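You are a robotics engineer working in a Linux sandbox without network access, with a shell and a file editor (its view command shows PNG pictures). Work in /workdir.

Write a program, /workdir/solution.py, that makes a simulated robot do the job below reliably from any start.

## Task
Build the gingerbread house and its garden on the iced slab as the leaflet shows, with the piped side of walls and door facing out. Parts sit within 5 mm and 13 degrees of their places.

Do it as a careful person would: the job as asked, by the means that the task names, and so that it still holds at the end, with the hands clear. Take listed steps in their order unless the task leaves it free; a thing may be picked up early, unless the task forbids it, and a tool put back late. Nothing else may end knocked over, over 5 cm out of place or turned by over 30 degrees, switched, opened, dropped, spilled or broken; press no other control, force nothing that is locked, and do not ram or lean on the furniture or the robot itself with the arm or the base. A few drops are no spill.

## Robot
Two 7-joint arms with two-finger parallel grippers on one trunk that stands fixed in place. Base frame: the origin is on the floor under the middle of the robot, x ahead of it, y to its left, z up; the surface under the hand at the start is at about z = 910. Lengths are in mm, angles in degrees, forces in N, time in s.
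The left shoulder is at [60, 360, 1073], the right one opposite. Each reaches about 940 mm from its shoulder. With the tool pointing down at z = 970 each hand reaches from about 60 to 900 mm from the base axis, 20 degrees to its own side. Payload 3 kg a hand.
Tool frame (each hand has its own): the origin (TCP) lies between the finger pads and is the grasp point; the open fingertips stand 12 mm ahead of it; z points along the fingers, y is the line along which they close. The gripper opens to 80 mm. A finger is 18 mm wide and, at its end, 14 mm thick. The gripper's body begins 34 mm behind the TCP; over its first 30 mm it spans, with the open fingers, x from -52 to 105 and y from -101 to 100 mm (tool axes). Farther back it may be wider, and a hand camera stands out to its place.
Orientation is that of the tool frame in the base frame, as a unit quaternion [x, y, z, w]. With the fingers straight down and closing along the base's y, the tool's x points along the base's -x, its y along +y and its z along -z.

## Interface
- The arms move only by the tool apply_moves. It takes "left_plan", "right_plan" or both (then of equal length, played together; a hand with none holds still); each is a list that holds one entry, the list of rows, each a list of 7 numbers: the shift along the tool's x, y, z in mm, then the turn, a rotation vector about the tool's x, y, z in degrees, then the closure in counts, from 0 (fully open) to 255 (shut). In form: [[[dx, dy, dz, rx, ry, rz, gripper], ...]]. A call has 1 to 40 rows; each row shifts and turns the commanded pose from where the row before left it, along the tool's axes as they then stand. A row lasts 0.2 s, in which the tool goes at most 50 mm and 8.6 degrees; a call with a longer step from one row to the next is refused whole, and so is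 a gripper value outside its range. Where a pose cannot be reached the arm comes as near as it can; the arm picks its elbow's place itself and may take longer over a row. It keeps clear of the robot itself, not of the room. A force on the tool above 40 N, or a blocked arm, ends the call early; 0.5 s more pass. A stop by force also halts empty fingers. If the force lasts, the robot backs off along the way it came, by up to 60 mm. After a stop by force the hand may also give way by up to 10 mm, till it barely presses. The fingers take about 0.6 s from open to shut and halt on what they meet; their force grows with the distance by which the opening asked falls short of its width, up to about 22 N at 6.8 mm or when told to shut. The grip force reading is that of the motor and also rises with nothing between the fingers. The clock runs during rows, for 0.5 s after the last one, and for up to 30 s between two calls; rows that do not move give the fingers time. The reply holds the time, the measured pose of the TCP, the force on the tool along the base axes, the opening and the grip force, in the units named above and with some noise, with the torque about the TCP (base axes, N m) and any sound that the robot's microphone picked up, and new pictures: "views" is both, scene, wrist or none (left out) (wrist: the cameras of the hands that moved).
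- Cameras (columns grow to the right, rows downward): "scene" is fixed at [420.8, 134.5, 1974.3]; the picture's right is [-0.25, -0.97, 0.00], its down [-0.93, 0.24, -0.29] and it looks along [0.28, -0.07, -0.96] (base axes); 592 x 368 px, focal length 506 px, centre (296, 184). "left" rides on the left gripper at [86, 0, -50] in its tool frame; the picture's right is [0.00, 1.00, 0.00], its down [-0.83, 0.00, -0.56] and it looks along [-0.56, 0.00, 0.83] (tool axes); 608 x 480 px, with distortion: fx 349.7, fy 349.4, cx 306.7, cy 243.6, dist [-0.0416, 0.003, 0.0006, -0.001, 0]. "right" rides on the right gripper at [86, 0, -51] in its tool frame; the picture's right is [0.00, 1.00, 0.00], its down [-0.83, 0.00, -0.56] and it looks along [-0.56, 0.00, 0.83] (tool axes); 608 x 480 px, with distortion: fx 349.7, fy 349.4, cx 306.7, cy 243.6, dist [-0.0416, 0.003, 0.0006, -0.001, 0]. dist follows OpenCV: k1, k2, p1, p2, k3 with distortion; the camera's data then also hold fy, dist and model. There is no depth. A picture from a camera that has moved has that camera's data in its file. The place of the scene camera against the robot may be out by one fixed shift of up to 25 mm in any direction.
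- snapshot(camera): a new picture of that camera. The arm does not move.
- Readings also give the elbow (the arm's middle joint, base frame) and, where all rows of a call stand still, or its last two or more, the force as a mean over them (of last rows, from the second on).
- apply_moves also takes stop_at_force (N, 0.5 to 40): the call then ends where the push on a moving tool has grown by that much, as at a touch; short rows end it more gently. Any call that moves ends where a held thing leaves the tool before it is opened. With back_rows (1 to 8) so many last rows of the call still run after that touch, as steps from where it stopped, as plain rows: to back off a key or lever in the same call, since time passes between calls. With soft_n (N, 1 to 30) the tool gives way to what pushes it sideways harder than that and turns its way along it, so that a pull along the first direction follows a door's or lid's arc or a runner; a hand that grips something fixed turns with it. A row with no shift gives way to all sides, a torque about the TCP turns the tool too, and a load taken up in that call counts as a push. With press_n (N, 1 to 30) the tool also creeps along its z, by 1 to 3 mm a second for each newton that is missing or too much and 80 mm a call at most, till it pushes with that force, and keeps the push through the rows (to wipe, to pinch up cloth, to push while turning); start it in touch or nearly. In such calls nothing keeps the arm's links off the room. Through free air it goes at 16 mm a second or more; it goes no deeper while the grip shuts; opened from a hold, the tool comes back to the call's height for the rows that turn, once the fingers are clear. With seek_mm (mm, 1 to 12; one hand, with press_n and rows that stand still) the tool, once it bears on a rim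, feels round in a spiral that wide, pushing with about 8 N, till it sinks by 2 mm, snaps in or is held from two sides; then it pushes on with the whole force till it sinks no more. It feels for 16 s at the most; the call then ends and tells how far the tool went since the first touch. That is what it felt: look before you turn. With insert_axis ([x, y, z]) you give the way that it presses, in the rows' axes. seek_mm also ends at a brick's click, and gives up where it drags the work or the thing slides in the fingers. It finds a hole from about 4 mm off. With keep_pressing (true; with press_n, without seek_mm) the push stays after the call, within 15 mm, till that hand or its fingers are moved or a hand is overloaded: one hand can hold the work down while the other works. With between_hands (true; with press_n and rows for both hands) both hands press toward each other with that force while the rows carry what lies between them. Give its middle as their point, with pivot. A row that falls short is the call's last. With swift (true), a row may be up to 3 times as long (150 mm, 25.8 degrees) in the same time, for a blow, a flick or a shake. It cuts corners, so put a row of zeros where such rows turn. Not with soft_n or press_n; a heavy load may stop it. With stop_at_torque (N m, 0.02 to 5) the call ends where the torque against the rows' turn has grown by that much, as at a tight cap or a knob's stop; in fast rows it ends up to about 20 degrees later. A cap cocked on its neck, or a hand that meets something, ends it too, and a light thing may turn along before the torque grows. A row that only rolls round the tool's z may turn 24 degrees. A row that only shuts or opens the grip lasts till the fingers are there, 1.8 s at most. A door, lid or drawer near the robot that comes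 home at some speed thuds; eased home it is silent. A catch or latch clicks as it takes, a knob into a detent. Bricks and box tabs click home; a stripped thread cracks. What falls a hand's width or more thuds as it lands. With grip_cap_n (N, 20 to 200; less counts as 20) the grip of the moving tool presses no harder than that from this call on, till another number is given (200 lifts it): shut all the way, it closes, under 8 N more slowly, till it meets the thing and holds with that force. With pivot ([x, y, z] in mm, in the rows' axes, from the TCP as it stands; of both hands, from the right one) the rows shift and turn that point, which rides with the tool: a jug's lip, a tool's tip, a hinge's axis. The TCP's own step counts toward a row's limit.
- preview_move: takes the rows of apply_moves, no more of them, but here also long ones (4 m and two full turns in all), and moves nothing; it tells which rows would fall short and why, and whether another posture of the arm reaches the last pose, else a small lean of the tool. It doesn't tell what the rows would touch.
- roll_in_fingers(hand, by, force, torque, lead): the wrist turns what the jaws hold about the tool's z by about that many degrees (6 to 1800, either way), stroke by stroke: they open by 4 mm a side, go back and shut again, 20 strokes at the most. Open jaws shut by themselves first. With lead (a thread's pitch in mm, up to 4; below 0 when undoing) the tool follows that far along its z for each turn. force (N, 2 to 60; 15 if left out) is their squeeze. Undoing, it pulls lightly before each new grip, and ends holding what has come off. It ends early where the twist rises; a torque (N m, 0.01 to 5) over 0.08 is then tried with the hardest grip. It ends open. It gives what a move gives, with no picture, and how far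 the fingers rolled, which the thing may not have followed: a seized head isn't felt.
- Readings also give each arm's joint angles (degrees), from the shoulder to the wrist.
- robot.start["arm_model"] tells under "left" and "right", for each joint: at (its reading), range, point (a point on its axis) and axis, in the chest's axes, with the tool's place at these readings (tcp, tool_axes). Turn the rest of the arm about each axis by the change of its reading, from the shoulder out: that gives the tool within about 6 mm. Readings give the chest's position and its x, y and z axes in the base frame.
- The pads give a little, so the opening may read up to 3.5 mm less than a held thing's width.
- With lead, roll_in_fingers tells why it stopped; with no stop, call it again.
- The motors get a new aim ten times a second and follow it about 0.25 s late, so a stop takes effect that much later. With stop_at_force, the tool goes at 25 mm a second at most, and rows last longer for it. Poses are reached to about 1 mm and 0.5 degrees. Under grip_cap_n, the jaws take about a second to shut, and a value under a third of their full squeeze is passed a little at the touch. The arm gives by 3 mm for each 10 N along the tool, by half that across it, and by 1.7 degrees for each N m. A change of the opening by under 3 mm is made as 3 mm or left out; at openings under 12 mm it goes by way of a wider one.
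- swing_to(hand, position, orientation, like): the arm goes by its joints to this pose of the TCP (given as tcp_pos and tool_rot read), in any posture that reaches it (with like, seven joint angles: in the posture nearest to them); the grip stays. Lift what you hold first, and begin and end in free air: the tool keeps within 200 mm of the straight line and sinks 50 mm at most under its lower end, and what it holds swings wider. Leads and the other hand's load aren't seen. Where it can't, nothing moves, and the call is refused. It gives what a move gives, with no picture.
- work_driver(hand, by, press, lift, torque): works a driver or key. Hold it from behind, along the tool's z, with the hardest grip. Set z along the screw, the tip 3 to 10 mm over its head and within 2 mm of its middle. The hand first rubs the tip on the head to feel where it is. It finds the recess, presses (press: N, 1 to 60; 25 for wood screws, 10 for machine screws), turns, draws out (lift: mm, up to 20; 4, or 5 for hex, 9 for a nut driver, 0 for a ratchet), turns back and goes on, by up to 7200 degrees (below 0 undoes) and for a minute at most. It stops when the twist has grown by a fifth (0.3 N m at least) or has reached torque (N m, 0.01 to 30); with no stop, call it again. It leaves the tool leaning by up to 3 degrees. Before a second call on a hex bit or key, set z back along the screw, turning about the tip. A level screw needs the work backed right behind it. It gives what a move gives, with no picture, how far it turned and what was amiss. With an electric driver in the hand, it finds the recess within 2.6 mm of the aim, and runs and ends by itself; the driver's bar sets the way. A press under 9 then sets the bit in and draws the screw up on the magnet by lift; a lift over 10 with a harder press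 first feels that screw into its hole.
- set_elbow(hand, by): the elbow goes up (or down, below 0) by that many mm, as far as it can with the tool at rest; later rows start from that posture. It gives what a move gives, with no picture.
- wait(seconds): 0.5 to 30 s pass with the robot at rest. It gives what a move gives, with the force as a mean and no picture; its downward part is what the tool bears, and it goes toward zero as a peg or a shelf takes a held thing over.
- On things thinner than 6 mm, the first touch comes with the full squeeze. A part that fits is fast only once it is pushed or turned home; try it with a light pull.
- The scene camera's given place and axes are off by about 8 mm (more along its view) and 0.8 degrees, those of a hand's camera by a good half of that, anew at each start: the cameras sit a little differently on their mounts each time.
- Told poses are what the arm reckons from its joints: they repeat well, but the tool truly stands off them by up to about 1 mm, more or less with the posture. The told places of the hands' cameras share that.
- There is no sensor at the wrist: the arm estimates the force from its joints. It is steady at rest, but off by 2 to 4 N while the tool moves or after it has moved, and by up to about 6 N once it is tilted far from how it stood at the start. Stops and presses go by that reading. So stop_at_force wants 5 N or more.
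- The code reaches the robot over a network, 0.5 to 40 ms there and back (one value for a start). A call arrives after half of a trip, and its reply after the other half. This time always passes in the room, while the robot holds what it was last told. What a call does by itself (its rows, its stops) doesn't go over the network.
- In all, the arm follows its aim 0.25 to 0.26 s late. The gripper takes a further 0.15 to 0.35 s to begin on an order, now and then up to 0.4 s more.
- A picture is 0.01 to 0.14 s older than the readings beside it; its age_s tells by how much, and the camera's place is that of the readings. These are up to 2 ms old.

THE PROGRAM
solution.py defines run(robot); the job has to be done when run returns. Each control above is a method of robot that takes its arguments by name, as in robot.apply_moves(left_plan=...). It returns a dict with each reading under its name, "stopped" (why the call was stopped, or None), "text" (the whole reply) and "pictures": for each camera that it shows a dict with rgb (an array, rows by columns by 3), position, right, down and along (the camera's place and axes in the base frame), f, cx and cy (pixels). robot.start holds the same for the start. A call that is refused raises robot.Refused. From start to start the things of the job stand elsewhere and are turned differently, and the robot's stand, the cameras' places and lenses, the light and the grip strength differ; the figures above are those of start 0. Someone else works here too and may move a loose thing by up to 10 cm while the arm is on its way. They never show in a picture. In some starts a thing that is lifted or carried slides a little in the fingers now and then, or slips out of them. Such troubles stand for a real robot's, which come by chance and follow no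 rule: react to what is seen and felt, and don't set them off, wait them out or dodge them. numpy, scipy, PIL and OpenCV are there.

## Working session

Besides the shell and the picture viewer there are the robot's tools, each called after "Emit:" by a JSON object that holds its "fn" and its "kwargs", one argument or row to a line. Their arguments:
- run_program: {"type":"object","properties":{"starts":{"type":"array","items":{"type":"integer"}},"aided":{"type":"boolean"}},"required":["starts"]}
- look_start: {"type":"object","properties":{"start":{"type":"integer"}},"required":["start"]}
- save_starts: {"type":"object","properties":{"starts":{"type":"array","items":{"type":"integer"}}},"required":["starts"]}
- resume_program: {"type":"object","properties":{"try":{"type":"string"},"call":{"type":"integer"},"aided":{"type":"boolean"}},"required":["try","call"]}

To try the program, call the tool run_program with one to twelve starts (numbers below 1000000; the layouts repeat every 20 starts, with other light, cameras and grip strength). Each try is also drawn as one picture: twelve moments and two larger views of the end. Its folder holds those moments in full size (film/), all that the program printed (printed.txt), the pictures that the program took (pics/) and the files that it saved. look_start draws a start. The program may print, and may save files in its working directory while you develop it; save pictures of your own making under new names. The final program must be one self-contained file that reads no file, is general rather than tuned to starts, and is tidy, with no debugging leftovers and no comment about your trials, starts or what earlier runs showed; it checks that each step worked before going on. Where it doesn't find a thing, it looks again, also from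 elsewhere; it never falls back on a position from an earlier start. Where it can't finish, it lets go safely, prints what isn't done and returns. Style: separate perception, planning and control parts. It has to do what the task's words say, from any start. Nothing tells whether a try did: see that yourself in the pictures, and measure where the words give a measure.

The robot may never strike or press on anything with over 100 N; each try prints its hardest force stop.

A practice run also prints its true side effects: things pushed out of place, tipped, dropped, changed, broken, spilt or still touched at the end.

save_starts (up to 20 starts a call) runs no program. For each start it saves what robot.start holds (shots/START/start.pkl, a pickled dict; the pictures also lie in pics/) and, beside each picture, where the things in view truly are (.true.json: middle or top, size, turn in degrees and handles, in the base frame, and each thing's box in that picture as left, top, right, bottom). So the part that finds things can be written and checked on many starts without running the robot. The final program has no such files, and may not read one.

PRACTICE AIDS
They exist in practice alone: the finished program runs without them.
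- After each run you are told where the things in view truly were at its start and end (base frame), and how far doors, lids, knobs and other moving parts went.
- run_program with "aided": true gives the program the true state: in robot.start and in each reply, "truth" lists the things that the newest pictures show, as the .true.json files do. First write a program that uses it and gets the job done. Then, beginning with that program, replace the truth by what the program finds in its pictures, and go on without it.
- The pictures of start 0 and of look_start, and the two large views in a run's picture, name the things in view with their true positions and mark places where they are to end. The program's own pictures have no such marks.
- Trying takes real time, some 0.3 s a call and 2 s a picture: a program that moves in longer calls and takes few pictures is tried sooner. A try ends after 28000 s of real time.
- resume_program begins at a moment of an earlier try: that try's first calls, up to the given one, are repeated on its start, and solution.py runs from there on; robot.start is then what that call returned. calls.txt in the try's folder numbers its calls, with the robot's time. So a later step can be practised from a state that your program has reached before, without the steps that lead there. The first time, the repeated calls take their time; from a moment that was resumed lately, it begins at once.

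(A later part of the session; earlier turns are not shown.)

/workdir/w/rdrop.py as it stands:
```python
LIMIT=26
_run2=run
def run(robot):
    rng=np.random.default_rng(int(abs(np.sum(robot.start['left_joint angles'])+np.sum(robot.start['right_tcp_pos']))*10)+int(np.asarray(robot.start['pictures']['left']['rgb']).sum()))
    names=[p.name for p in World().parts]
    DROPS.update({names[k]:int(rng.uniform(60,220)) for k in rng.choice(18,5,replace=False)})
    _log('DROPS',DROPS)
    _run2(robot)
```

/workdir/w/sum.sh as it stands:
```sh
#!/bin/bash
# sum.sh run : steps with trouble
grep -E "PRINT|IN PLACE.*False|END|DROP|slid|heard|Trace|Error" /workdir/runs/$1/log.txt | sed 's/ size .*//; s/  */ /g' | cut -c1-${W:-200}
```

Emit:
{"fn": "run_program", "kwargs": {
  "starts": [145,130,132,137,138],
  "aided": true
}}

```text
start 145: the program ran to its end; ended at 4061 s after 1883 calls; force stops 0; side effects: ginger door broken; picture: runs/035_start145/film.png
truly, at the start (base frame, mm): iced cake slab middle [681.0, 50.0, 919.0], turned -90.0 degrees; plain gable wall middle [827.0, 404.0, 968.0], turned -90.0 degrees; star gable wall middle [782.0, 404.0, 968.0], turned -90.0 degrees; gingerbread side wall middle [737.0, 404.0, 950.0], turned -90.0 degrees; gingerbread roof panel middle [772.0, -181.0, 944.0], turned -93.0 degrees; gingerbread fence middle [647.0, 404.0, 941.0], turned -90.0 degrees; peppermint stick middle [665.0, -170.0, 953.0], turned -93.0 degrees; gingerbread side wall middle [692.0, 404.0, 950.0], turned -90.0 degrees; gingerbread roof panel middle [768.0, -266.0, 944.0], turned -93.0 degrees; gingerbread fence middle [602.0, 405.0, 941.0], turned -90.0 degrees; peppermint stick middle [662.0, -220.0, 953.0], turned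 -93.0 degrees; wafer roll middle [772.0, -396.0, 928.0], turned -80.0 degrees; chocolate door middle [676.0, 269.0, 947.0], turned -90.0 degrees; gingerbread chimney middle [655.0, -350.0, 977.0], turned -93.0 degrees; green tree biscuit middle [826.0, 269.0, 956.0], turned -90.0 degrees; white tree biscuit middle [751.0, 269.0, 961.0], turned -90.0 degrees
truly, at the end (base frame, mm): iced cake slab middle [681.0, 50.0, 919.0], turned -90.0 degrees; plain gable wall middle [767.0, 49.0, 966.0], turned -90.0 degrees; star gable wall middle [683.0, 50.0, 966.0], turned -90.0 degrees; gingerbread side wall middle [726.0, 95.0, 948.0], turned 180.0 degrees; gingerbread roof panel middle [726.0, 89.0, 1003.0], turned -90.0 degrees; gingerbread fence middle [577.0, 124.0, 939.0], turned -90.0 degrees; peppermint stick middle [577.0, 76.0, 951.0], turned -71.0 degrees; gingerbread side wall middle [725.0, 3.0, 948.0], turned 0.0 degrees; gingerbread roof panel middle [726.0, 10.0, 1003.0], turned -90.0 degrees; gingerbread fence middle [576.0, -23.0, 939.0], turned 90.0 degrees; chocolate door middle [608.0, 193.0, 923.0], turned 145.0 degrees; gingerbread chimney middle [735.0, -36.0, 975.0], turned -90.0 degrees; green tree biscuit middle [646.0, 144.0, 954.0], turned -90.0 degrees; white tree biscuit middle [646.0, 143.0, 959.0], turned 0.0 degrees; red gumdrop middle [629.0, 10.0, 932.0], turned -42.0 degrees; green gumdrop middle [629.0, -25.0, 932.0], turned 89.0 degrees
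27 prints; FAILED FAILED FAILED FAILED ['Setback (check all parts): no hand can take it to its place.']

start 130: the program ran to its end; ended at 3496 s after 1779 calls; force stops 0; side effects: none; picture: runs/035_start130/film.png
truly, at the start (base frame, mm): iced cake slab middle [787.0, 28.0, 919.0], turned -93.0 degrees; plain gable wall middle [831.0, 401.0, 968.0], turned -85.0 degrees; star gable wall middle [787.0, 397.0, 968.0], turned -85.0 degrees; gingerbread side wall middle [742.0, 393.0, 950.0], turned -85.0 degrees; gingerbread roof panel middle [825.0, -180.0, 944.0], turned -90.0 degrees; gingerbread fence middle [652.0, 384.0, 941.0], turned -85.0 degrees; peppermint stick middle [717.0, -175.0, 953.0], turned -90.0 degrees; gingerbread side wall middle [697.0, 389.0, 950.0], turned -85.0 degrees; gingerbread roof panel middle [825.0, -265.0, 944.0], turned -90.0 degrees; gingerbread fence middle [607.0, 380.0, 941.0], turned -85.0 degrees; peppermint stick middle [717.0, -225.0, 953.0], turned -90.0 degrees; wafer roll middle [573.0, -404.0, 916.0], turned 17.0 degrees; chocolate door middle [695.0, 253.0, 947.0], turned -85.0 degrees; gingerbread chimney middle [717.0, -355.0, 977.0], turned -90.0 degrees; green tree biscuit middle [844.0, 267.0, 956.0], turned -85.0 degrees; white tree biscuit middle [769.0, 260.0, 961.0], turned -85.0 degrees
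truly, at the end (base frame, mm): iced cake slab middle [773.0, 35.0, 919.0], turned -90.0 degrees; plain gable wall middle [860.0, 36.0, 966.0], turned -90.0 degrees; star gable wall middle [775.0, 35.0, 966.0], turned -90.0 degrees; gingerbread side wall middle [817.0, -11.0, 948.0], turned 1.0 degrees; gingerbread roof panel middle [816.0, 75.0, 1003.0], turned -90.0 degrees; gingerbread fence middle [668.0, 108.0, 939.0], turned 91.0 degrees; peppermint stick middle [686.0, -4.0, 959.0], turned 34.0 degrees; gingerbread side wall middle [818.0, 81.0, 948.0], turned -179.0 degrees; gingerbread roof panel middle [818.0, -4.0, 1003.0], turned -90.0 degrees; gingerbread fence middle [647.0, 244.0, 949.0], turned -81.0 degrees; peppermint stick middle [741.0, -224.0, 953.0], turned -85.0 degrees; wafer roll middle [817.0, 35.0, 1014.0], turned 90.0 degrees; chocolate door middle [764.0, 35.0, 945.0], turned -89.0 degrees; gingerbread chimney middle [828.0, -50.0, 975.0], turned -180.0 degrees; green tree biscuit middle [606.0, -377.0, 913.0], turned 54.0 degrees; white tree biscuit middle [736.0, 129.0, 959.0], turned 0.0 degrees
27 prints; FAILED FAILED FAILED FAILED ['Setback (set in the left stick): it slipped out of the fingers.']

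start 132: the program ran to its end; ended at 3627 s after 1520 calls; force stops 0; side effects: none; picture: runs/035_start132/film.png
truly, at the start (base frame, mm): iced cake slab middle [752.0, -18.0, 919.0], turned -94.0 degrees; plain gable wall middle [842.0, 372.0, 968.0], turned -93.0 degrees; star gable wall middle [797.0, 374.0, 968.0], turned -93.0 degrees; gingerbread side wall middle [752.0, 377.0, 950.0], turned -93.0 degrees; gingerbread roof panel middle [825.0, -230.0, 944.0], turned -90.0 degrees; gingerbread fence middle [662.0, 381.0, 941.0], turned -93.0 degrees; peppermint stick middle [717.0, -225.0, 953.0], turned -90.0 degrees; gingerbread side wall middle [707.0, 379.0, 950.0], turned -93.0 degrees; gingerbread roof panel middle [825.0, -315.0, 944.0], turned -90.0 degrees; gingerbread fence middle [617.0, 384.0, 941.0], turned -93.0 degrees; peppermint stick middle [717.0, -275.0, 953.0], turned -90.0 degrees; wafer roll middle [706.0, -497.0, 916.0], turned -96.0 degrees; chocolate door middle [685.0, 245.0, 947.0], turned -93.0 degrees; gingerbread chimney middle [717.0, -405.0, 977.0], turned -90.0 degrees; green tree biscuit middle [834.0, 237.0, 956.0], turned -93.0 degrees; white tree biscuit middle [760.0, 241.0, 961.0], turned -93.0 degrees
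truly, at the end (base frame, mm): iced cake slab middle [653.0, 12.0, 919.0], turned -92.0 degrees; plain gable wall middle [741.0, 8.0, 966.0], turned -92.0 degrees; star gable wall middle [656.0, 11.0, 966.0], turned -91.0 degrees; gingerbread side wall middle [700.0, 56.0, 948.0], turned 178.0 degrees; gingerbread roof panel middle [700.0, 49.0, 1003.0], turned -92.0 degrees; gingerbread fence middle [645.0, 385.0, 941.0], turned -97.0 degrees; peppermint stick middle [717.0, -225.0, 953.0], turned -90.0 degrees; gingerbread side wall middle [696.0, -37.0, 948.0], turned -2.0 degrees; gingerbread roof panel middle [696.0, -30.0, 1003.0], turned -92.0 degrees; gingerbread fence middle [597.0, 391.0, 941.0], turned -97.0 degrees; peppermint stick middle [717.0, -275.0, 953.0], turned -90.0 degrees; wafer roll middle [698.0, 10.0, 1014.0], turned 88.0 degrees; chocolate door middle [430.0, 200.0, 913.0], turned -30.0 degrees; gingerbread chimney middle [705.0, -77.0, 975.0], turned 178.0 degrees; white tree biscuit middle [716.0, 100.0, 931.0], turned 59.0 degrees; red gumdrop middle [628.0, -276.0, 934.0], turned -36.0 degrees
27 prints; FAILED FAILED FAILED FAILED ['Setback (lowering the green gumdrop): forced drop.']

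start 137: the program ran to its end; ended at 4114 s after 1874 calls; force stops 0; side effects: ginger door broken; picture: runs/035_start137/film.png
truly, at the start (base frame, mm): iced cake slab middle [700.0, 35.0, 919.0], turned -90.0 degrees; plain gable wall middle [825.0, 407.0, 968.0], turned -99.0 degrees; star gable wall middle [781.0, 414.0, 968.0], turned -99.0 degrees; gingerbread side wall middle [737.0, 421.0, 950.0], turned -99.0 degrees; gingerbread roof panel middle [792.0, -179.0, 944.0], turned -92.0 degrees; gingerbread fence middle [648.0, 435.0, 941.0], turned -99.0 degrees; peppermint stick middle [685.0, -170.0, 953.0], turned -92.0 degrees; gingerbread side wall middle [692.0, 428.0, 950.0], turned -99.0 degrees; gingerbread roof panel middle [789.0, -264.0, 944.0], turned -92.0 degrees; gingerbread fence middle [603.0, 442.0, 941.0], turned -99.0 degrees; peppermint stick middle [683.0, -220.0, 953.0], turned -92.0 degrees; wafer roll middle [617.0, -387.0, 928.0], turned 89.0 degrees; chocolate door middle [656.0, 297.0, 947.0], turned -99.0 degrees; gingerbread chimney middle [678.0, -350.0, 977.0], turned -92.0 degrees; green tree biscuit middle [805.0, 274.0, 956.0], turned -99.0 degrees; white tree biscuit middle [730.0, 285.0, 961.0], turned -99.0 degrees
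truly, at the end (base frame, mm): iced cake slab middle [669.0, 40.0, 919.0], turned -90.0 degrees; plain gable wall middle [756.0, 40.0, 966.0], turned -90.0 degrees; star gable wall middle [672.0, 39.0, 966.0], turned -89.0 degrees; gingerbread side wall middle [714.0, 86.0, 948.0], turned -180.0 degrees; gingerbread roof panel middle [778.0, -118.0, 931.0], turned -92.0 degrees; gingerbread fence middle [620.0, 447.0, 941.0], turned -104.0 degrees; peppermint stick middle [685.0, -170.0, 953.0], turned -92.0 degrees; gingerbread side wall middle [714.0, -6.0, 948.0], turned 0.0 degrees; gingerbread roof panel middle [787.0, -255.0, 944.0], turned -91.0 degrees; gingerbread fence middle [577.0, 458.0, 941.0], turned -104.0 degrees; peppermint stick middle [683.0, -220.0, 953.0], turned -92.0 degrees; wafer roll middle [714.0, 40.0, 1014.0], turned 91.0 degrees; chocolate door middle [728.0, 61.0, 931.0], turned -90.0 degrees; gingerbread chimney middle [725.0, -46.0, 975.0], turned -180.0 degrees; red gumdrop middle [618.0, -1.0, 932.0], turned 40.0 degrees; green gumdrop middle [617.0, -36.0, 932.0], turned 9.0 degrees
27 prints; FAILED FAILED FAILED FAILED ['FAILED']

start 138: the program ran to its end; ended at 3469 s after 1714 calls; force stops 0; side effects: none; picture: runs/035_start138/film.png
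truly, at the start (base frame, mm): iced cake slab middle [702.0, 89.0, 919.0], turned -91.0 degrees; plain gable wall middle [805.0, 439.0, 968.0], turned -95.0 degrees; star gable wall middle [760.0, 443.0, 968.0], turned -95.0 degrees; gingerbread side wall middle [715.0, 446.0, 950.0], turned -95.0 degrees; gingerbread roof panel middle [753.0, -121.0, 944.0], turned -91.0 degrees; gingerbread fence middle [626.0, 453.0, 941.0], turned -95.0 degrees; peppermint stick middle [645.0, -114.0, 953.0], turned -91.0 degrees; gingerbread side wall middle [671.0, 450.0, 950.0], turned -95.0 degrees; gingerbread roof panel middle [751.0, -206.0, 944.0], turned -91.0 degrees; gingerbread fence middle [581.0, 457.0, 941.0], turned -95.0 degrees; peppermint stick middle [644.0, -164.0, 953.0], turned -91.0 degrees; wafer roll middle [491.0, -255.0, 923.0], turned 44.0 degrees; chocolate door middle [645.0, 316.0, 947.0], turned -95.0 degrees; gingerbread chimney middle [641.0, -294.0, 977.0], turned -91.0 degrees; green tree biscuit middle [794.0, 304.0, 956.0], turned -95.0 degrees; white tree biscuit middle [720.0, 310.0, 961.0], turned -95.0 degrees
truly, at the end (base frame, mm): iced cake slab middle [749.0, 89.0, 919.0], turned -97.0 degrees; gingerbread fence middle [658.0, 174.0, 939.0], turned -97.0 degrees; peppermint stick middle [649.0, 127.0, 951.0], turned -49.0 degrees; gingerbread fence middle [641.0, 28.0, 939.0], turned 83.0 degrees; peppermint stick middle [643.0, 76.0, 951.0], turned -93.0 degrees; green tree biscuit middle [594.0, 132.0, 913.0], turned 80.0 degrees; yellow gumdrop middle [683.0, -14.0, 932.0], turned 47.0 degrees; slotted cooling board middle [685.0, 390.0, 920.0], turned -95.0 degrees; island near top drawer middle [605.0, 353.0, 763.0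], slid to 0.0 (shut 0.0, open 482.0); sweet board middle [678.0, -204.0, 923.0], turned -91.0 degrees; island near third drawer middle [605.0, 353.0, 604.0], slid to 0.0 (shut 0.0, open 482.0)
truly, parts that move: island near top drawer slides from 0 (shut) to 482 (open) mm: 0 at the start, 0 to 0 on the way, 0 at the end; island near third drawer slides from 0 (shut) to 482 (open) mm: 0 at the start, 0 to 0 on the way, 0 at the end
27 prints; FAILED FAILED FAILED ['Setback (check all parts): the fingers find no hold on it.']
```

```bash
cd /workdir; for s in 145 130 132 137 138; do echo "== $s"; W=170 w/sum.sh 035_start$s | grep -v "forced drop" ; done
```

```text
== 145
[0 0s] DROPS {'door': 146, 'wafer roll': 126, 'red gumdrop': 219, 'right stick': 95, 'right side wall': 96}
[76 55s] PRINT Setback (ready the red gumdrop): the right arm did not arrive (out of reach).
[284 92s] DROP at [699.78 310.24 988. ]
[289 92s] PRINT Setback (set in the right side wall): it slipped out of the fingers.
[425 124s] DROP at [644.6 131.66 984.09]
[430 124s] PRINT Setback (set in the door): it slipped out of the fingers.
[505 176s] PRINT Setback (set in the door): the fingers find no hold on it.
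[575 227s] PRINT Setback (set in the door): the fingers find no hold on it.
[646 280s] PRINT Setback (set in the door): the fingers find no hold on it.
[646 280s] PRINT FAILED set in the door
[761 300s] DROP at [ 759.48 -280.75 975.51]
[766 300s] PRINT Setback (set in the wafer roll): it slipped out of the fingers.
[785 313s] IN PLACE door False [107.11 176.49] [-21.4 104.45 -10.3 ] belief-truth [ 0.64 -6.88 -9.3 ]
[827 381s] PRINT Setback (set in the wafer roll): no hand can take it to its place.
[847 394s] IN PLACE door False [146.99 120.65] [-77.04 124.06 -16.73] belief-truth [-1.11 -3.21 -2.73]
[953 560s] PRINT Setback (set in the wafer roll): it is no longer where it was.
[973 573s] IN PLACE door False [394.84 166.2 ] [109.32 379.17 -13.3 ] belief-truth [179.01 240.08 7.7 ]
[981 590s] PRINT Setback (set in the wafer roll): it is no longer where it was.
[981 590s] PRINT FAILED set in the wafer roll
[1244 639s] IN PLACE door False [392.94 164.66] [109.24 377.25 -12.18] belief-truth [178.87 238.19 8.82]
[1244 645s] IN PLACE wafer roll False [389.22 9.37] [ 42.46 -377.19 -86.11] belief-truth [0.39 1.73 0.69]
[1286 694s] PRINT Setback (check the house): no hand can take it to its place.
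[1301 703s] IN PLACE door False [371.53 92.88] [ 70.37 363.8 -27.13] belief-truth [139.95 224.66 -6.13]
[1301 708s] IN PLACE wafer roll False [389.7 9.27] [ 42.66 -377.57 -86.52] belief-truth [0.68 1.36 0.28]
[1345 761s] PRINT Setback (check the house): no hand can take it to its place.
[1362 770s] IN PLACE door False [365.7 92.43] [ 65.8 358.74 -26.61] belief-truth [136.47 225.68 -7.61]
[1362 775s] IN PLACE wafer roll False [389.73 9.57] [ 42.74 -377.59 -86.55] belief-truth [0.69 1.38 0.24]
[1362 779s] IN PLACE green gumdrop False [0.38 9.85] [-0.23 0.05 0.3 ] 
[1404 823s] PRINT Setback (check the house): no hand can take it to its place.
[1419 831s] IN PLACE door False [227.75 93.35] [ -5.92 226.42 -23.86] belief-truth [66.88 95.16 -6.86]
[1419 836s] IN PLACE wafer roll False [389.66 9.39] [ 42.71 -377.53 -86.49] belief-truth [0.74 1.33 0.31]
[1419 841s] IN PLACE green gumdrop False [0.41 9.05] [-0.14 0.15 0.35] 
[1463 892s] PRINT Setback (check the house): no hand can take it to its place.
[1463 892s] PRINT FAILED check the house
[1628 932s] DROP at [ 631.05 -130.43 991. ]
[1633 932s] PRINT Setback (set in the right stick): it slipped out of the fingers.
[1653 944s] IN PLACE door False [226.28 94.03] [ 4.27 224.71 -26.22] belief-truth [68. 89.65 -6.22]
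[1653 948s] IN PLACE wafer roll False [390. 9.76] [ 42.74 -377.83 -86.71] belief-truth [0.73 1.22 0.09]
[1653 952s] IN PLACE green gumdrop False [ 0.58 10.55] [-0.3 0.3 0.39] 
[1697 1007s] PRINT Setback (set in the right stick): no hand can take it to its place.
[1718 1020s] IN PLACE door False [238.85 95.35] [ 6.37 237.36 -25.86] belief-truth [70.17 95.18 -3.86]
[1718 1025s] IN PLACE wafer roll False [389.6 9.4] [ 42.52 -377.46 -86.67] belief-truth [0.58 1.47 0.13]
[1718 1030s] IN PLACE green gumdrop False [ 0.46 11.58] [-0.28 0.22 0.28] 
[1761 1083s] PRINT Setback (set in the right stick): no hand can take it to its place.
[1782 1094s] IN PLACE door False [248.37 154.02] [ 9.6 246.81 -26.08] belief-truth [ 73.37 104.67 -4.08]
[1782 1099s] IN PLACE wafer roll False [389.88 9.59] [ 42.58 -377.71 -86.77] belief-truth [0.72 1.26 0.03]
[1782 1103s] IN PLACE green gumdrop False [ 0.55 12.87] [-0.28 0.37 0.3 ] 
[1824 1153s] PRINT Setback (set in the right stick): no hand can take it to its place.
[1824 1153s] PRINT FAILED set in the right stick
[1839 1161s] IN PLACE door False [249.88 154.66] [ 9.38 248.31 -26.31] belief-truth [ 73.19 106.14 -4.31]
[1839 1166s] IN PLACE wafer roll False [389.69 9.34] [ 42.79 -377.53 -86.61] belief-truth [0.73 1.38 0.19]
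[1839 1170s] IN PLACE green gumdrop False [ 0.59 12.68] [-0.3 0.41 0.29] 
[1839 1175s] IN PLACE right stick False [164.6 0.94] [ 54.62 -155.26 1.94] belief-truth [ 0.37 0.54 -0.06]
[1883 1222s] PRINT Setback (check all parts): no hand can take it to its place.
[1883 1222s] END 4060.7
== 130
[0 0s] DROPS {'right fence': 158, 'green gumdrop': 159, 'left stick': 178, 'green tree': 86, 'star gable': 81}
[190 92s] slid slab [-128. 0. 0.] [-105.91 6.6 -0. ] 0.6597903366336182
[204 94s] slid slab [-16. 0. 0.] [-116.12 6.91 -0. ] 0.6704420357401292
[273 105s] DROP at [ 765.02 329.74 1061.1 ]
[278 105s] PRINT Setback (set in the star gable): it slipped out of the fingers.
[363 196s] TEXT ['heard: thud']
[501 233s] PRINT Setback (set in the right side wall): it is not seen in the fingers.
[929 369s] PRINT Setback (set in the green tree): the fingers find no hold on it.
[958 398s] PRINT Setback (set in the green tree): it is no longer where it was.
[1003 436s] PRINT Setback (set in the green tree): the fingers find no hold on it.
[1047 460s] PRINT Setback (set in the green tree): the fingers find no hold on it.
[1047 460s] PRINT FAILED set in the green tree
[1167 495s] DROP at [ 617.45 -153.24 970.69]
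[1172 495s] PRINT Setback (set in the green gumdrop): it slipped out of the fingers.
[1192 514s] IN PLACE green tree False [299. 116.04] [-243.09 -169.23 -40.84] belief-truth [-7.1 47.05 0.66]
[1215 523s] PRINT Setback (set in the green gumdrop): the fingers find no hold on it.
[1236 539s] IN PLACE green tree False [324.05 115.93] [-237.36 -216.83 -40.68] belief-truth [-8.81 39.67 0.82]
[1259 547s] PRINT Setback (set in the green gumdrop): the fingers find no hold on it.
[1282 563s] IN PLACE green tree False [346.44 106.78] [-229.24 -256.5 -40.96] belief-truth [-18.21 35.92 0.54]
[1305 572s] PRINT Setback (set in the green gumdrop): the fingers find no hold on it.
[1305 572s] PRINT FAILED set in the green gumdrop
[1361 594s] slid slab [108.02 1.25 -0. ] [-13.68 8.14 -0. ] 0.43767425872624416
[1374 608s] IN PLACE green tree False [431.59 105.83] [-313.11 -294.2 -41.02] belief-truth [-23.27 43.92 0.48]
[1374 611s] IN PLACE green gumdrop False [152.77 0.92] [-103.51 -112.33 2.23] belief-truth [-102.78 -147.72 1.23]
[1399 618s] PRINT Setback (check the house): the fingers find no hold on it.
[1415 634s] IN PLACE green tree False [447.09 106.42] [-290.02 -337.8 -40.83] belief-truth [-21.93 48.45 0.67]
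[1415 637s] IN PLACE green gumdrop False [152.95 0.9 ] [-103.66 -112.44 2.08] belief-truth [-103.03 -147.85 1.08]
[1438 645s] PRINT Setback (check the house): the fingers find no hold on it.
[1452 660s] IN PLACE green tree False [472.06 109.09] [-268.93 -385.81 -40.84] belief-truth [-15.44 37.5 0.66]
[1452 663s] IN PLACE green gumdrop False [153.29 0.75] [-103.58 -112.98 2.1 ] 
[1475 670s] PRINT Setback (check the house): the fingers find no hold on it.
[1491 685s] IN PLACE green tree False [494.95 101.77] [-253.8 -422.94 -40.94] belief-truth [-24.91 30.55 0.56]
[1491 688s] IN PLACE green gumdrop False [152.93 1.26] [-103.57 -112.51 2.1 ] belief-truth [-102.78 -148.01 1.1 ]
[1514 695s] PRINT Setback (check the house): the fingers find no hold on it.
[1514 695s] PRINT FAILED check the house
[1534 699s] DROP at [646.35 245.18 980. ]
[1539 699s] PRINT Setback (set in the right fence): it slipped out of the fingers.
[1558 716s] IN PLACE green tree False [509.8 96.37] [-229.37 -453.45 -40.81] belief-truth [-33.29 25.23 0.69]
[1558 718s] IN PLACE green gumdrop False [152.97 0.83] [-103.59 -112.54 2.15] 
[1581 725s] PRINT Setback (set in the right fence): the fingers find no hold on it.
[1603 745s] IN PLACE green tree False [518.87 95.29] [-196.18 -478.62 -40.76] belief-truth [-30.97 24.27 0.74]
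[1603 749s] IN PLACE green gumdrop False [153.26 1.32] [-101.39 -114.9 2.66] 
[1647 777s] PRINT Setback (set in the right fence): no hand can take it to its place.
[1667 794s] IN PLACE green tree False [521.67 95.75] [-125.04 -504.79 -41.2 ] belief-truth [9.52 0.66 0.3 ]
[1667 797s] IN PLACE green gumdrop False [153.26 1.32] [-101.39 -114.9 2.66] 
[1711 826s] PRINT Setback (set in the right fence): no hand can take it to its place.
[1711 826s] PRINT FAILED set in the right fence
[1774 836s] DROP at [685.32 -2.97 991.1 ]
[1779 836s] PRINT Setback (set in the left stick): it slipped out of the fingers.
[1779 836s] END 3495.9
== 132
[0 0s] DROPS {'white tree': 72, 'green tree': 60, 'star gable': 120, 'green gumdrop': 165, 'door': 92}
[99 61s] slid slab [-104. 32. 0.] [-87.94 29.19 -0. ] -2.321451847473201
[114 63s] slid slab [-16. 0. 0.] [-99.46 29.65 -0. ] -2.2421780080000584
[176 72s] DROP at [ 754.14 264.54 1061.1 ]
[177 72s] TEXT ['heard: thud']
[181 72s] PRINT Setback (set in the star gable): it slipped out of the fingers.
[432 149s] DROP at [657.19 167.21 985.41]
[437 149s] PRINT Setback (set in the door): it slipped out of the fingers.
[502 246s] PRINT Setback (set in the door): no hand can take it as it lies.
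[674 476s] PRINT Setback (set in the door): no hand can take it to its place.
[758 609s] PRINT Setback (set in the door): no hand can take it to its place.
[758 609s] PRINT FAILED set in the door
[934 661s] DROP at [ 759.18 196.27 1041.4 ]
[939 661s] PRINT Setback (set in the green tree): it slipped out of the fingers.
[961 688s] IN PLACE door False [231.92 159.32] [ 7.76 229.35 -33.55] belief-truth [27.45 72.45 -1.55]
[1005 760s] PRINT Setback (set in the green tree): no hand can take it to its place.
[1026 783s] IN PLACE door False [240.48 179.11] [ 11.49 237.43 -36.46] belief-truth [31.53 80.32 -4.46]
[1082 878s] PRINT Setback (set in the green tree): it is no longer where it was.
[1106 892s] IN PLACE door False [373.32 83.75] [-46.01 369.75 -23.11] belief-truth [-20.79 214.77 8.89]
[1172 989s] PRINT Setback (set in the green tree): no hand can take it to its place.
[1172 989s] PRINT FAILED set in the green tree
[1194 997s] DROP at [ 697.38 188.44 1005.66]
[1199 997s] PRINT Setback (set in the white tree): it slipped out of the fingers.
[1237 1053s] IN PLACE door False [286.63 105.89] [-221.12 179.66 -31.38] belief-truth [ 0.9 -0.44 0.62]
[1237 1059s] IN PLACE green tree False [165.02 4.97] [133.82 96.1 9.44] belief-truth [ 1.49 -0.73 -0.06]
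[1241 1071s] PRINT Setback (set in the white tree): no hand can take it as it lies.
[1263 1094s] IN PLACE door False [287.04 105.88] [-221.28 180.07 -31.67] belief-truth [ 0.77 -0.02 0.33]
[1263 1099s] IN PLACE green tree False [164.84 4.94] [133.69 95.98 9.4 ] belief-truth [ 1.39 -0.84 -0.1 ]
[1267 1111s] PRINT Setback (set in the white tree): no hand can take it as it lies.
[1287 1135s] IN PLACE door False [287.42 105.88] [-221.45 180.41 -31.94] belief-truth [0.6 0.38 0.06]
[1287 1140s] IN PLACE green tree False [164.87 4.96] [133.71 96. 9.42] belief-truth [ 1.38 -0.72 -0.08]
[1291 1152s] PRINT Setback (set in the white tree): no hand can take it as it lies.
[1291 1152s] PRINT FAILED set in the white tree
[1312 1157s] PRINT Setback (lowering the red gumdrop): the right hand has lost its hold.
[1313 1157s] PRINT Setback (set in the red gumdrop): it slipped out of the fingers.
[1333 1166s] IN PLACE door False [287.11 105.84] [-221.23 180.23 -31.7 ] belief-truth [0.83 0.19 0.3 ]
[1333 1172s] IN PLACE green tree False [164.8 4.77] [133.68 95.93 9.28] belief-truth [ 1.37 -0.85 -0.22]
[1333 1173s] IN PLACE white tree False [91.36 90.21] [-82.79 28.65 -25.91] belief-truth [-175.56 38.32 2.09]
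[1376 1194s] PRINT Setback (set in the red gumdrop): the fingers find no hold on it.
[1396 1205s] IN PLACE door False [287.09 92.98] [-221.17 180.31 -31.46] belief-truth [ 26.88 -60.71 0.54]
[1396 1211s] IN PLACE green tree False [165.01 4.84] [133.82 96.1 9.3 ] belief-truth [ 1.5 -0.66 -0.2 ]
[1396 1212s] IN PLACE white tree False [91.64 90.67] [-82.77 29.02 -26.54] belief-truth [-175.53 38.7 1.46]
[1470 1249s] PRINT Setback (set in the red gumdrop): no hand can take it to its place.
[1490 1260s] IN PLACE door False [287.74 105.6 ] [-221.96 180.37 -31.54] belief-truth [0.13 0.27 0.46]
[1490 1267s] IN PLACE green tree False [164.92 4.86] [133.77 96. 9.38] belief-truth [ 1.5 -0.82 -0.12]
[1490 1268s] IN PLACE white tree False [91.74 90.55] [-82.63 29.32 -27. ] belief-truth [-175.33 38.9 1. ]
[1494 1282s] PRINT Setback (set in the red gumdrop): no hand can take it as it lies.
[1494 1282s] PRINT FAILED set in the red gumdrop
[1515 1287s] DROP at [598.02 -71.57 987.7 ]
[1520 1287s] END 3627.0
== 137
[0 0s] DROPS {'left fence': 60, 'left roof panel': 64, 'door': 175, 'right roof panel': 198, 'yellow gumdrop': 174}
[69 55s] PRINT Setback (ready the red gumdrop): the fingers find no hold on it.
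[119 67s] DROP at [ 710.14 -116.62 983.66]
[207 90s] slid slab [-32. 8. 0.] [-17.45 3.51 -0. ] -0.013237086108689622
[222 92s] slid slab [-16. 0. 0.] [-30.8 4.77 -0. ] 0.2960858106933317
[495 126s] DROP at [629.8 132.66 984.44]
[500 126s] PRINT Setback (set in the door): it slipped out of the fingers.
[614 193s] PRINT Setback (lowering the door): it stopped 8 mm and 0 degrees from its place.
[647 223s] PRINT Setback (lowering the door): it stopped 4 mm and 1 degrees from its place.
[657 224s] PRINT Setback (set in the door): it does not go in as it is held.
[686 248s] PRINT Setback (set in the door): no hand can take it as it lies.
[749 280s] PRINT Setback (set in the door): the fingers find no hold on it.
[749 280s] PRINT FAILED set in the door
[769 284s] TEXT ['heard: thud']
[771 284s] PRINT Setback (lowering the right roof panel): the right hand has lost its hold.
[775 284s] PRINT Setback (set in the right roof panel): it slipped out of the fingers.
[795 296s] IN PLACE left side wall False [ 4.24 13.85] [-0.48 3.89 1.62] belief-truth [-0.61 -2.04 1.62]
[795 299s] IN PLACE door False [147.19 119.23] [-146.84 -0.71 -10. ] belief-truth [-213.22 -40.62 -6. ]
[959 465s] PRINT Setback (set in the right roof panel): it is no longer where it was.
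[978 481s] IN PLACE door False [274.87 144.03] [-100.82 253.49 -33.61] belief-truth [-169.4 231.81 -19.61]
[1045 575s] PRINT Setback (set in the right roof panel): no hand can take it to its place.
[1067 590s] IN PLACE door False [268.77 177.23] [-29.58 265.16 -32.45] belief-truth [-98.23 243.9 -18.45]
[1111 675s] PRINT Setback (set in the right roof panel): no hand can take it to its place.
[1111 675s] PRINT FAILED set in the right roof panel
[1131 679s] DROP at [ 776.93 -124.84 1031.97]
[1132 679s] TEXT ['heard: thud']
[1136 679s] PRINT Setback (set in the left roof panel): it slipped out of the fingers.
[1155 694s] IN PLACE door False [272.22 143.91] [-29.25 268.57 -33.4 ] belief-truth [-97.86 247.15 -19.4 ]
[1155 696s] IN PLACE right roof panel False [271.99 37.23] [ 71.1 -256.05 -57.99] belief-truth [-0.31 -0.24 1.12]
[1199 777s] PRINT Setback (set in the left roof panel): no hand can take it to its place.
[1219 793s] IN PLACE door False [271.26 142.6 ] [-30.21 267.6 -32.56] belief-truth [-98.86 246.35 -18.56]
[1219 794s] IN PLACE right roof panel False [272. 37.18] [ 71.13 -256.03 -58.04] belief-truth [-0.21 -0.03 1.07]
[1263 876s] PRINT Setback (set in the left roof panel): no hand can take it to its place.
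[1283 892s] IN PLACE door False [272.49 174.93] [-30.96 268.69 -33.07] belief-truth [-99.63 247.29 -19.07]
[1283 893s] IN PLACE right roof panel False [271.91 37.1 ] [ 71.01 -256. -57.92] belief-truth [-0.42 -0.16 1.19]
[1291 919s] PRINT Setback (set in the left roof panel): it is no longer where it was.
[1291 919s] PRINT FAILED set in the left roof panel
[1606 984s] IN PLACE door False [259.66 174.67] [ 9.43 257.28 -33.84] belief-truth [-59.35 236.18 -19.84]
[1606 986s] IN PLACE right roof panel False [272.52 37.12] [ 71.32 -256.47 -58.33] belief-truth [-0.19 -0.51 0.77]
[1606 987s] IN PLACE left roof panel False [219.86 15.69] [ 62.96 -198.01 -71.88] belief-truth [-0.24 -0.01 0.23]
[1664 1060s] PRINT Setback (check the house): no hand can take it to its place.
[1681 1069s] IN PLACE door False [258.03 178.05] [ 12.03 255.51 -33.91] belief-truth [-56.83 234.45 -19.91]
[1681 1071s] IN PLACE right roof panel False [272.55 37.23] [ 71.22 -256.55 -58.26] belief-truth [ 0.17 -0.44 0.85]
[1681 1073s] IN PLACE left roof panel False [219.75 15.23] [ 62.95 -197.9 -71.86] belief-truth [0.07 0.27 0.25]
[1737 1151s] PRINT Setback (check the house): no hand can take it to its place.
[1754 1159s] IN PLACE door False [257.95 136.27] [ 12.99 255.5 -33.04] belief-truth [-55.65 234.36 -19.04]
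[1754 1161s] IN PLACE right roof panel False [272.08 37.4 ] [ 71.07 -256.15 -58.01] belief-truth [-0.22 -0.22 1.1 ]
[1754 1162s] IN PLACE left roof panel False [219.84 15.24] [ 63. -197.96 -71.92] belief-truth [-0. 0.07 0.19]
[1754 1167s] IN PLACE green gumdrop False [0.82 9.36] [-0.75 -0.08 0.32] 
[1807 1232s] PRINT Setback (check the house): no hand can take it to its place.
[1821 1240s] IN PLACE door False [255.52 168.45] [ 19.68 252.79 -31.66] belief-truth [-48.89 231.68 -17.66]
[1821 1241s] IN PLACE right roof panel False [272.21 37.19] [ 71.18 -256.22 -58.19] belief-truth [-0.23 -0.33 0.92]
[1821 1243s] IN PLACE left roof panel False [219.88 15.72] [ 62.92 -198.04 -71.89] belief-truth [-0.16 -0.13 0.21]
[1821 1248s] IN PLACE green gumdrop False [0.65 9.47] [-0.61 -0.13 0.18] 
[1874 1329s] PRINT Setback (check the house): no hand can take it to its place.
[1874 1329s] PRINT FAILED check the house
[1874 1329s] END 4114.5
== 138
[0 0s] DROPS {'left side wall': 95, 'star gable': 74, 'yellow gumdrop': 126, 'green tree': 102, 'plain gable': 196}
[101 63s] DROP at [547.47 -19.41 971. ]
[155 71s] slid slab [-16. 0. 0.] [-13.64 0.74 -0. ] -0.7245016372173269
[176 75s] DROP at [ 791. 252.02 1051.1 ]
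[181 75s] PRINT Setback (set in the plain gable): it slipped out of the fingers.
[263 150s] DROP at [ 746.97 372.23 1048.7 ]
[268 150s] PRINT Setback (set in the star gable): it slipped out of the fingers.
[355 193s] DROP at [ 721.24 359.54 1041.8 ]
[356 193s] TEXT ['heard: thud']
[360 193s] PRINT Setback (set in the left side wall): it slipped out of the fingers.
[702 274s] PRINT Setback (set in the wafer roll): no hand can take it as it lies.
[729 310s] PRINT Setback (set in the wafer roll): no hand can take it as it lies.
[754 346s] PRINT Setback (set in the wafer roll): no hand can take it as it lies.
[779 383s] PRINT Setback (set in the wafer roll): no hand can take it as it lies.
[779 383s] PRINT FAILED set in the wafer roll
[800 387s] DROP at [ 724.93 244.07 1013.8 ]
[805 387s] PRINT Setback (set in the green tree): it slipped out of the fingers.
[825 419s] IN PLACE wafer roll False [465.36 10. ] [ -50.31 -452.09 -98.2 ] belief-truth [ 0.69 -0.63 -0.4 ]
[836 427s] PRINT Setback (set in the green tree): the fingers met something on their way to it.
[856 447s] IN PLACE wafer roll False [464.72 9.45] [ -50.5 -451.45 -98.01] belief-truth [ 0.5 -0.08 -0.21]
[860 469s] PRINT Setback (set in the green tree): no hand can take it as it lies.
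[879 491s] IN PLACE wafer roll False [464.42 10.02] [ -50.69 -451.16 -97.86] belief-truth [ 0.42 0.22 -0.06]
[892 499s] PRINT Setback (set in the green tree): the fingers met something on their way to it.
[892 499s] PRINT FAILED set in the green tree
[1111 556s] IN PLACE wafer roll False [465.24 9.11] [ -51.18 -451.95 -97.83] belief-truth [-0.24 -0.57 -0.03]
[1111 558s] IN PLACE green tree False [ 65.98 106.39] [65.7 -2.97 -5.33] belief-truth [ 0.34 -0.11 0.17]
[1225 636s] PRINT Setback (check the house): no hand can take it to its place.
[1241 654s] IN PLACE green tree False [230.76 91.38] [-225.62 -25.43 -41.25] belief-truth [ 0.67 -0.84 0.25]
[1263 662s] PRINT Setback (check the house): the fingers find no hold on it.
[1277 676s] IN PLACE green tree False [230.52 90.84] [-225.31 -25.55 -41.49] belief-truth [-48.91 17.85 0.01]
[1301 686s] PRINT Setback (check the house): the fingers find no hold on it.
[1315 700s] IN PLACE green tree False [185.53 92.05] [-175.77 -43.04 -40.91] belief-truth [-46.75 17.79 0.59]
[1343 712s] PRINT Setback (check the house): the fingers find no hold on it.
[1343 712s] PRINT FAILED check the house
[1543 750s] IN PLACE green tree False [174.13 90.94] [-155.23 -67.2 -41.37] belief-truth [-29.07 14.03 0.13]
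[1565 766s] PRINT Setback (check all parts): the fingers find no hold on it.
[1580 781s] IN PLACE green tree False [155.11 90.03] [-124.67 -82.41 -41.53] belief-truth [ 0.57 -0.87 -0.03]
[1620 800s] PRINT Setback (check all parts): the fingers find no hold on it.
[1637 815s] IN PLACE green tree False [186.36 90.11] [-165.98 -73.97 -41.34] belief-truth [-39.15 2.55 0.16]
[1662 828s] PRINT Setback (check all parts): the fingers find no hold on it.
[1677 847s] IN PLACE green tree False [174.07 89.8 ] [-146.67 -83.98 -41.67] belief-truth [-22.58 -1.86 -0.17]
[1677 853s] IN PLACE left fence False [ 3.38 14.7 ] [ 3.32 -0.59 0.24] belief-truth [ 0.83 -0.64 0.24]
[1714 871s] PRINT Setback (check all parts): the fingers find no hold on it.
[1714 871s] END 3469.3
```

```bash
cd /workdir && awk '{n=substr($1,2)+0} n>=840 && n<=1047' runs/035_start130/log.txt | sed 's/ size .*//; s/  */ /g; s/-0\. /0 /g; s/ 0\. / 0 /g' | grep -Ev "IN PLACE.*True|  *fit " | cut -c1-250
```

```text
[844 326s] feel right short 0.9 [-1.6 0.8 2.7]
[846 335s] measured [ 0.58 -0.94 -0.25 -0.13 0 0.08] in hand [-1.36 -0.03 0.1 0.06 13.1 0.1 ] belief-truth [-0.16 0.48 1.21]
[850 335s] holds right True (13,) 12.2 0.9
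[852 335s] opening right 18 18.4 0.0
[854 335s] opening right 31 31.7 0.0
[858 336s] ===== set in the green tree
[863 337s] recognise [263, 264] green tree 0.00 0/255 0/234 0/255 [843.35 266.03 956.5 ] x [1. 0.09 0 ] z [ 0 0 -1.] belief-truth [ 39.35 -34.97 -3.5 ]
[865 342s] recognise [263, 264, 265] green tree 0.00 0/346 0/406 0/379 0/325 0/311 0/339 1/329 0/325 1/371 0/237 0/209 0/218 0/83 0/74 0/81 0/92 [793.35 216.03 913.5 ] x [ 0 0. -1.] z [0.97 0.26 0 ] belief-truth [-10.65 -84.97 -46.5 ]
[873 344s] recognise [268, 269] green tree 0.00 0/261 0/256 0/261 [882.02 317.94 956.5 ] x [ 0.97 0.23 0 ] z [0 0 -1.] belief-truth [78.02 16.94 -3.5 ]
[875 349s] recognise [268, 269, 270] green tree 0.00 2/340 3/394 3/371 4/313 0/322 1/328 2/323 0/322 2/374 0/347 0/286 0/218 0/21 0/37 0/58 0/60 [832.02 267.94 913.5 ] x [ 0 0. -1.] z [1. 0 0.] belief-truth [ 28.02 -33.06 -46.5 ]
[912 367s] recognise [286, 287, 288] green tree 0.79 434/556 433/555 409/540 125/548 434/555 435/555 397/538 78/531 438/555 434/555 423/536 431/548 58/394 40/396 33/355 49/560 [412.84 -30.13 913.33] x [ 0 0 -1.] z [-0.71 0.71 0 ] belief-truth [-0.16 
[912 368s] plan green tree | right g5.3 c2.3 gap64 at[-12.56 0 38.09] z[ 0.5 -0.5 -0.71] | right g5.3 c2.5 gap64 at[-12.56 0 38.09] z[ 0.71 0.01 -0.71]
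[916 369s] opening right 64 63.4 0.1
[918 369s] feel right short 1.1 [ 1.2 -1.3 2. ]
[920 369s] opening right 0 0.0 0.0
[924 369s] holds right False (46.5, 0.5) 0.0 0.0
[926 369s] opening right 51.5 51.5 0.1
[928 369s] opening right 64 63.7 0.1
[929 369s] PRINT Setback (set in the green tree): the fingers find no hold on it.
[929 369s] ===== set in the green tree
[936 374s] recognise [290, 291, 292] green tree 0.81 23/549 24/527 28/531 19/551 28/544 24/540 29/541 30/552 30/538 430/532 427/524 86/529 57/404 27/404 59/409 43/528 [438.69 -60.18 913.2 ] x [0 0 -1.] z [-0.44 0.9 0 ] belief-truth [-0.31 -0.18 0.2 ]
[956 396s] recognise [299, 300, 301] green tree 0.81 438/547 442/546 437/542 227/532 438/547 439/547 383/536 92/544 443/546 439/547 438/547 101/550 68/412 33/429 43/409 44/557 [438.44 -60.24 913.51] x [ 0 0 -1.] z [-0.43 0.9 0 ] belief-truth [-0.56 -
[956 397s] plan green tree | right g5.3 c1.6 gap64 at[-12.56 0 38.06] z[ 0.31 -0.64 -0.71] | right g5.3 c2.5 gap64 at[-12.56 0 38.06] z[ 0.71 0.01 -0.7 ]
[958 398s] PRINT Setback (set in the green tree): it is no longer where it was.
[958 398s] ===== set in the green tree
[964 403s] recognise [303, 304, 305] green tree 0.07 0/542 0/534 0/539 0/541 0/532 0/533 0/531 0/549 0/541 39/551 51/521 70/530 31/404 41/403 23/359 24/356 35/391 [387.43 -37.14 938.09] x [ 0.62 0.78 -0.04] z [-0.03 -0.02 -1. ] belief-truth [ 9.43 -3
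[964 414s] recognise [303, 304, 305] green tree 0.77 33/306 400/525 401/525 400/525 401/525 401/525 398/525 393/519 402/525 43/530 [377.79 -6.27 913.54] x [ 0 0 1.] z [-0.47 0.88 0 ] belief-truth [-0.21 -0.27 0.54]
[986 434s] recognise [312, 313, 314] green tree 0.81 441/548 441/550 379/543 371/551 438/546 437/546 378/535 138/550 441/547 438/546 441/547 414/547 54/386 43/437 43/459 40/558 [378.02 -6.31 913.51] x [0.01 0.01 1. ] z [-0.46 0.89 0 ] belief-truth [ 
[986 435s] plan green tree | right g5.3 c3.4 gap64 at[-12.56 0 38.09] z[ 0.32 -0.63 -0.71] | right g5.3 c2.5 gap64 at[-12.56 0 38.09] z[ 0.71 0.01 -0.71]
[990 436s] opening right 64 63.7 0.1
[992 436s] feel right short 0.4 [ 1.9 -1.2 4.1]
[994 436s] opening right 0 0.0 0.0
[998 436s] holds right False (46.5, 0.5) 0.0 0.0
[1000 436s] opening right 51.5 51.1 0.0
[1002 436s] opening right 64 64.1 0.1
[1003 436s] PRINT Setback (set in the green tree): the fingers find no hold on it.
[1003 436s] ===== set in the green tree
[1010 440s] recognise [316, 317, 318] green tree 0.83 27/556 22/545 31/541 28/550 28/539 18/531 17/565 15/528 16/534 456/548 446/548 68/539 41/376 25/367 37/365 41/559 [392.92 -44.15 913.62] x [0 -0.01 -1. ] z [-0.12 0.99 -0.01] belief-truth [-0.08 -
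[1030 459s] recognise [325, 326, 327] green tree 0.79 422/545 421/543 429/547 444/562 422/545 424/545 433/557 226/563 422/544 424/545 422/545 89/569 39/389 67/369 55/361 45/559 [392.87 -44.03 913.64] x [0 0 -1.] z [-0.13 0.99 0 ] belief-truth [-0.13 
[1030 460s] plan green tree | right g5.3 c1.5 gap64 at[12.54 0 38.16] z[ 0.09 -0.7 -0.71] | right g5.3 c2.4 gap64 at[12.54 0 38.16] z[ 0.71 0.01 -0.71]
[1034 460s] opening right 64 64.1 0.0
[1036 460s] feel right short 1.1 [ 1.5 -1.2 1.9]
[1038 460s] opening right 0 0.0 0.0
[1042 460s] holds right False (46.5, 0.5) 0.0 0.0
[1044 460s] opening right 51.5 51.5 0.1
[1046 460s] opening right 64 64.4 0.1
[1047 460s] PRINT Setback (set in the green tree): the fingers find no hold on it.
[1047 460s] PRINT FAILED set in the green tree
[1047 460s] ===== set in the white tree
```

```bash
cd /workdir && cat w/v.py; awk '$1>=915 && $1<=932' runs/035_start130/moves.txt | sed 's/  */ /g' | cut -c1-170
```

```text
"v.py RUN part n1 n2 ... [-h half] : crops round a part in saved shots"
from ds import *
a=sys.argv[1:];h=70
if '-h' in a: i=a.index('-h');h=int(a[i+1]);del a[i:i+2]
r=Run(a[0]);ims=[]
for n in a[2:]:
    n,_,m=n.partition(':');w=r.world(int(m or n));p=[t for t in [*w.parts,w.slab,w.rack,w.board] if t.name==a[1]][0]
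    ims.append(cv2.resize(crop(r.shot(int(n)),p.middle,h,3,[p]),(400,400),interpolation=cv2.INTER_AREA))
tile(ims,min(len(ims),4),'/workdir/pics/v.png')
915 right 1 [ 0.07 -0. -0.07 -0. 0. -0. ] [380.1 2.3 968.3] [-1.6 -1.3 1.3] 63.4 0.0 [ 35 7 28 130 -49 71 -43] 
916 right 1 [ 0. -0. -0. -0. 0. -0.] [380.1 2.3 968.3] [-1.5 -1.4 1.2] 63.4 0.1 [ 35 7 28 130 -49 71 -43] 
917 right 5 [-0.38 -0.56 0.16 -0.23 0.18 -0.14] [393.1 -9.7 950.3] [-0.5 -2. 0.8] 63.4 0.0 [ 34 8 27 131 -51 68 -43] 
918 right 8 [ 0.21 0.89 -0.59 0.08 -0.01 0.21] [409.4 -28.1 926.4] [ 1.2 -1.3 2. ] 63.4 0.1 [ 32 10 25 133 -55 65 -41] 
919 right 1 [-0.09 -0.35 0.19 0.1 -0.04 0.04] [409.7 -27.9 926.2] [-0.5 -0.1 3.8] 0.0 0.2 [ 32 10 25 133 -55 65 -41] 
920 right 1 [-0.07 0. 0.07 -0.1 0.04 -0.04] [409.7 -27.9 926.1] [-0.1 0.1 3.7] 0.0 0.0 [ 32 10 25 133 -55 65 -41] 
921 right 1 [-0. 0. -0. -0. 0. 0.] [409.7 -27.9 926.1] [-0.1 0.2 3.7] 0.0 0.1 [ 32 10 25 133 -55 64 -41] 
922 right 1 [-0. 0. -0. -0. 0. 0.] [409.7 -27.9 926.1] [-0.1 0.3 3.7] 0.0 0.2 [ 32 10 25 133 -55 64 -41] 
923 right 1 [-0. 0. -0. -0. 0. 0.] [409.7 -27.9 926.1] [-0.1 0.1 3.7] 0.0 0.1 [ 32 10 25 133 -55 64 -41] 
924 right 1 [-0. 0. -0. -0. 0. 0.] [409.7 -27.9 926.1] [-0.1 0.1 3.6] 0.0 0.0 [ 32 10 25 133 -55 64 -41] 
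925 right 1 [-0.05 0.21 -0.05 -0. 0. 0. ] [409.5 -28. 926.1] [ 0.4 -0.1 1.8] 51.5 0.0 [ 32 10 25 133 -55 65 -41] 
926 right 1 [ 0.05 -0.07 0.05 -0. 0. 0. ] [409.6 -28. 926.1] [ 0.4 -0.2 1.7] 51.5 0.1 [ 32 10 25 133 -55 65 -41] 
927 right 1 [ 0. 0. -0. -0. 0. 0.] [409.6 -28. 926.1] [ 0.4 -0.1 1.8] 63.7 0.0 [ 32 10 25 133 -55 65 -41] 
928 right 1 [ 0. 0. -0. -0. 0. 0.] [409.6 -28. 926.1] [ 0.4 -0.2 1.7] 63.7 0.1 [ 32 10 25 133 -55 65 -41] 
929 right 8 [ 0.39 -0.03 0.55 -0. 0. 0. ] [380.2 1.4 968.6] [ 0.8 -0.8 2.2] 63.7 0.0 [ 35 7 28 130 -49 70 -44] 
930 right 24 [-0.13 0.39 -0.18 0.34 0.08 -0.12] [ 390.8 -29.8 1019.6] [-2. -1.6 0.6] 63.7 0.1 [ 25 -11 20 138 4 51 42] 
931 right 1 [ 0.1 0.1 -0. 0. -0. -0. ] [ 390.7 -29.7 1019.6] [-2. -1.5 0.6] 79.6 0.1 [ 25 -11 20 138 4 51 42] 
```

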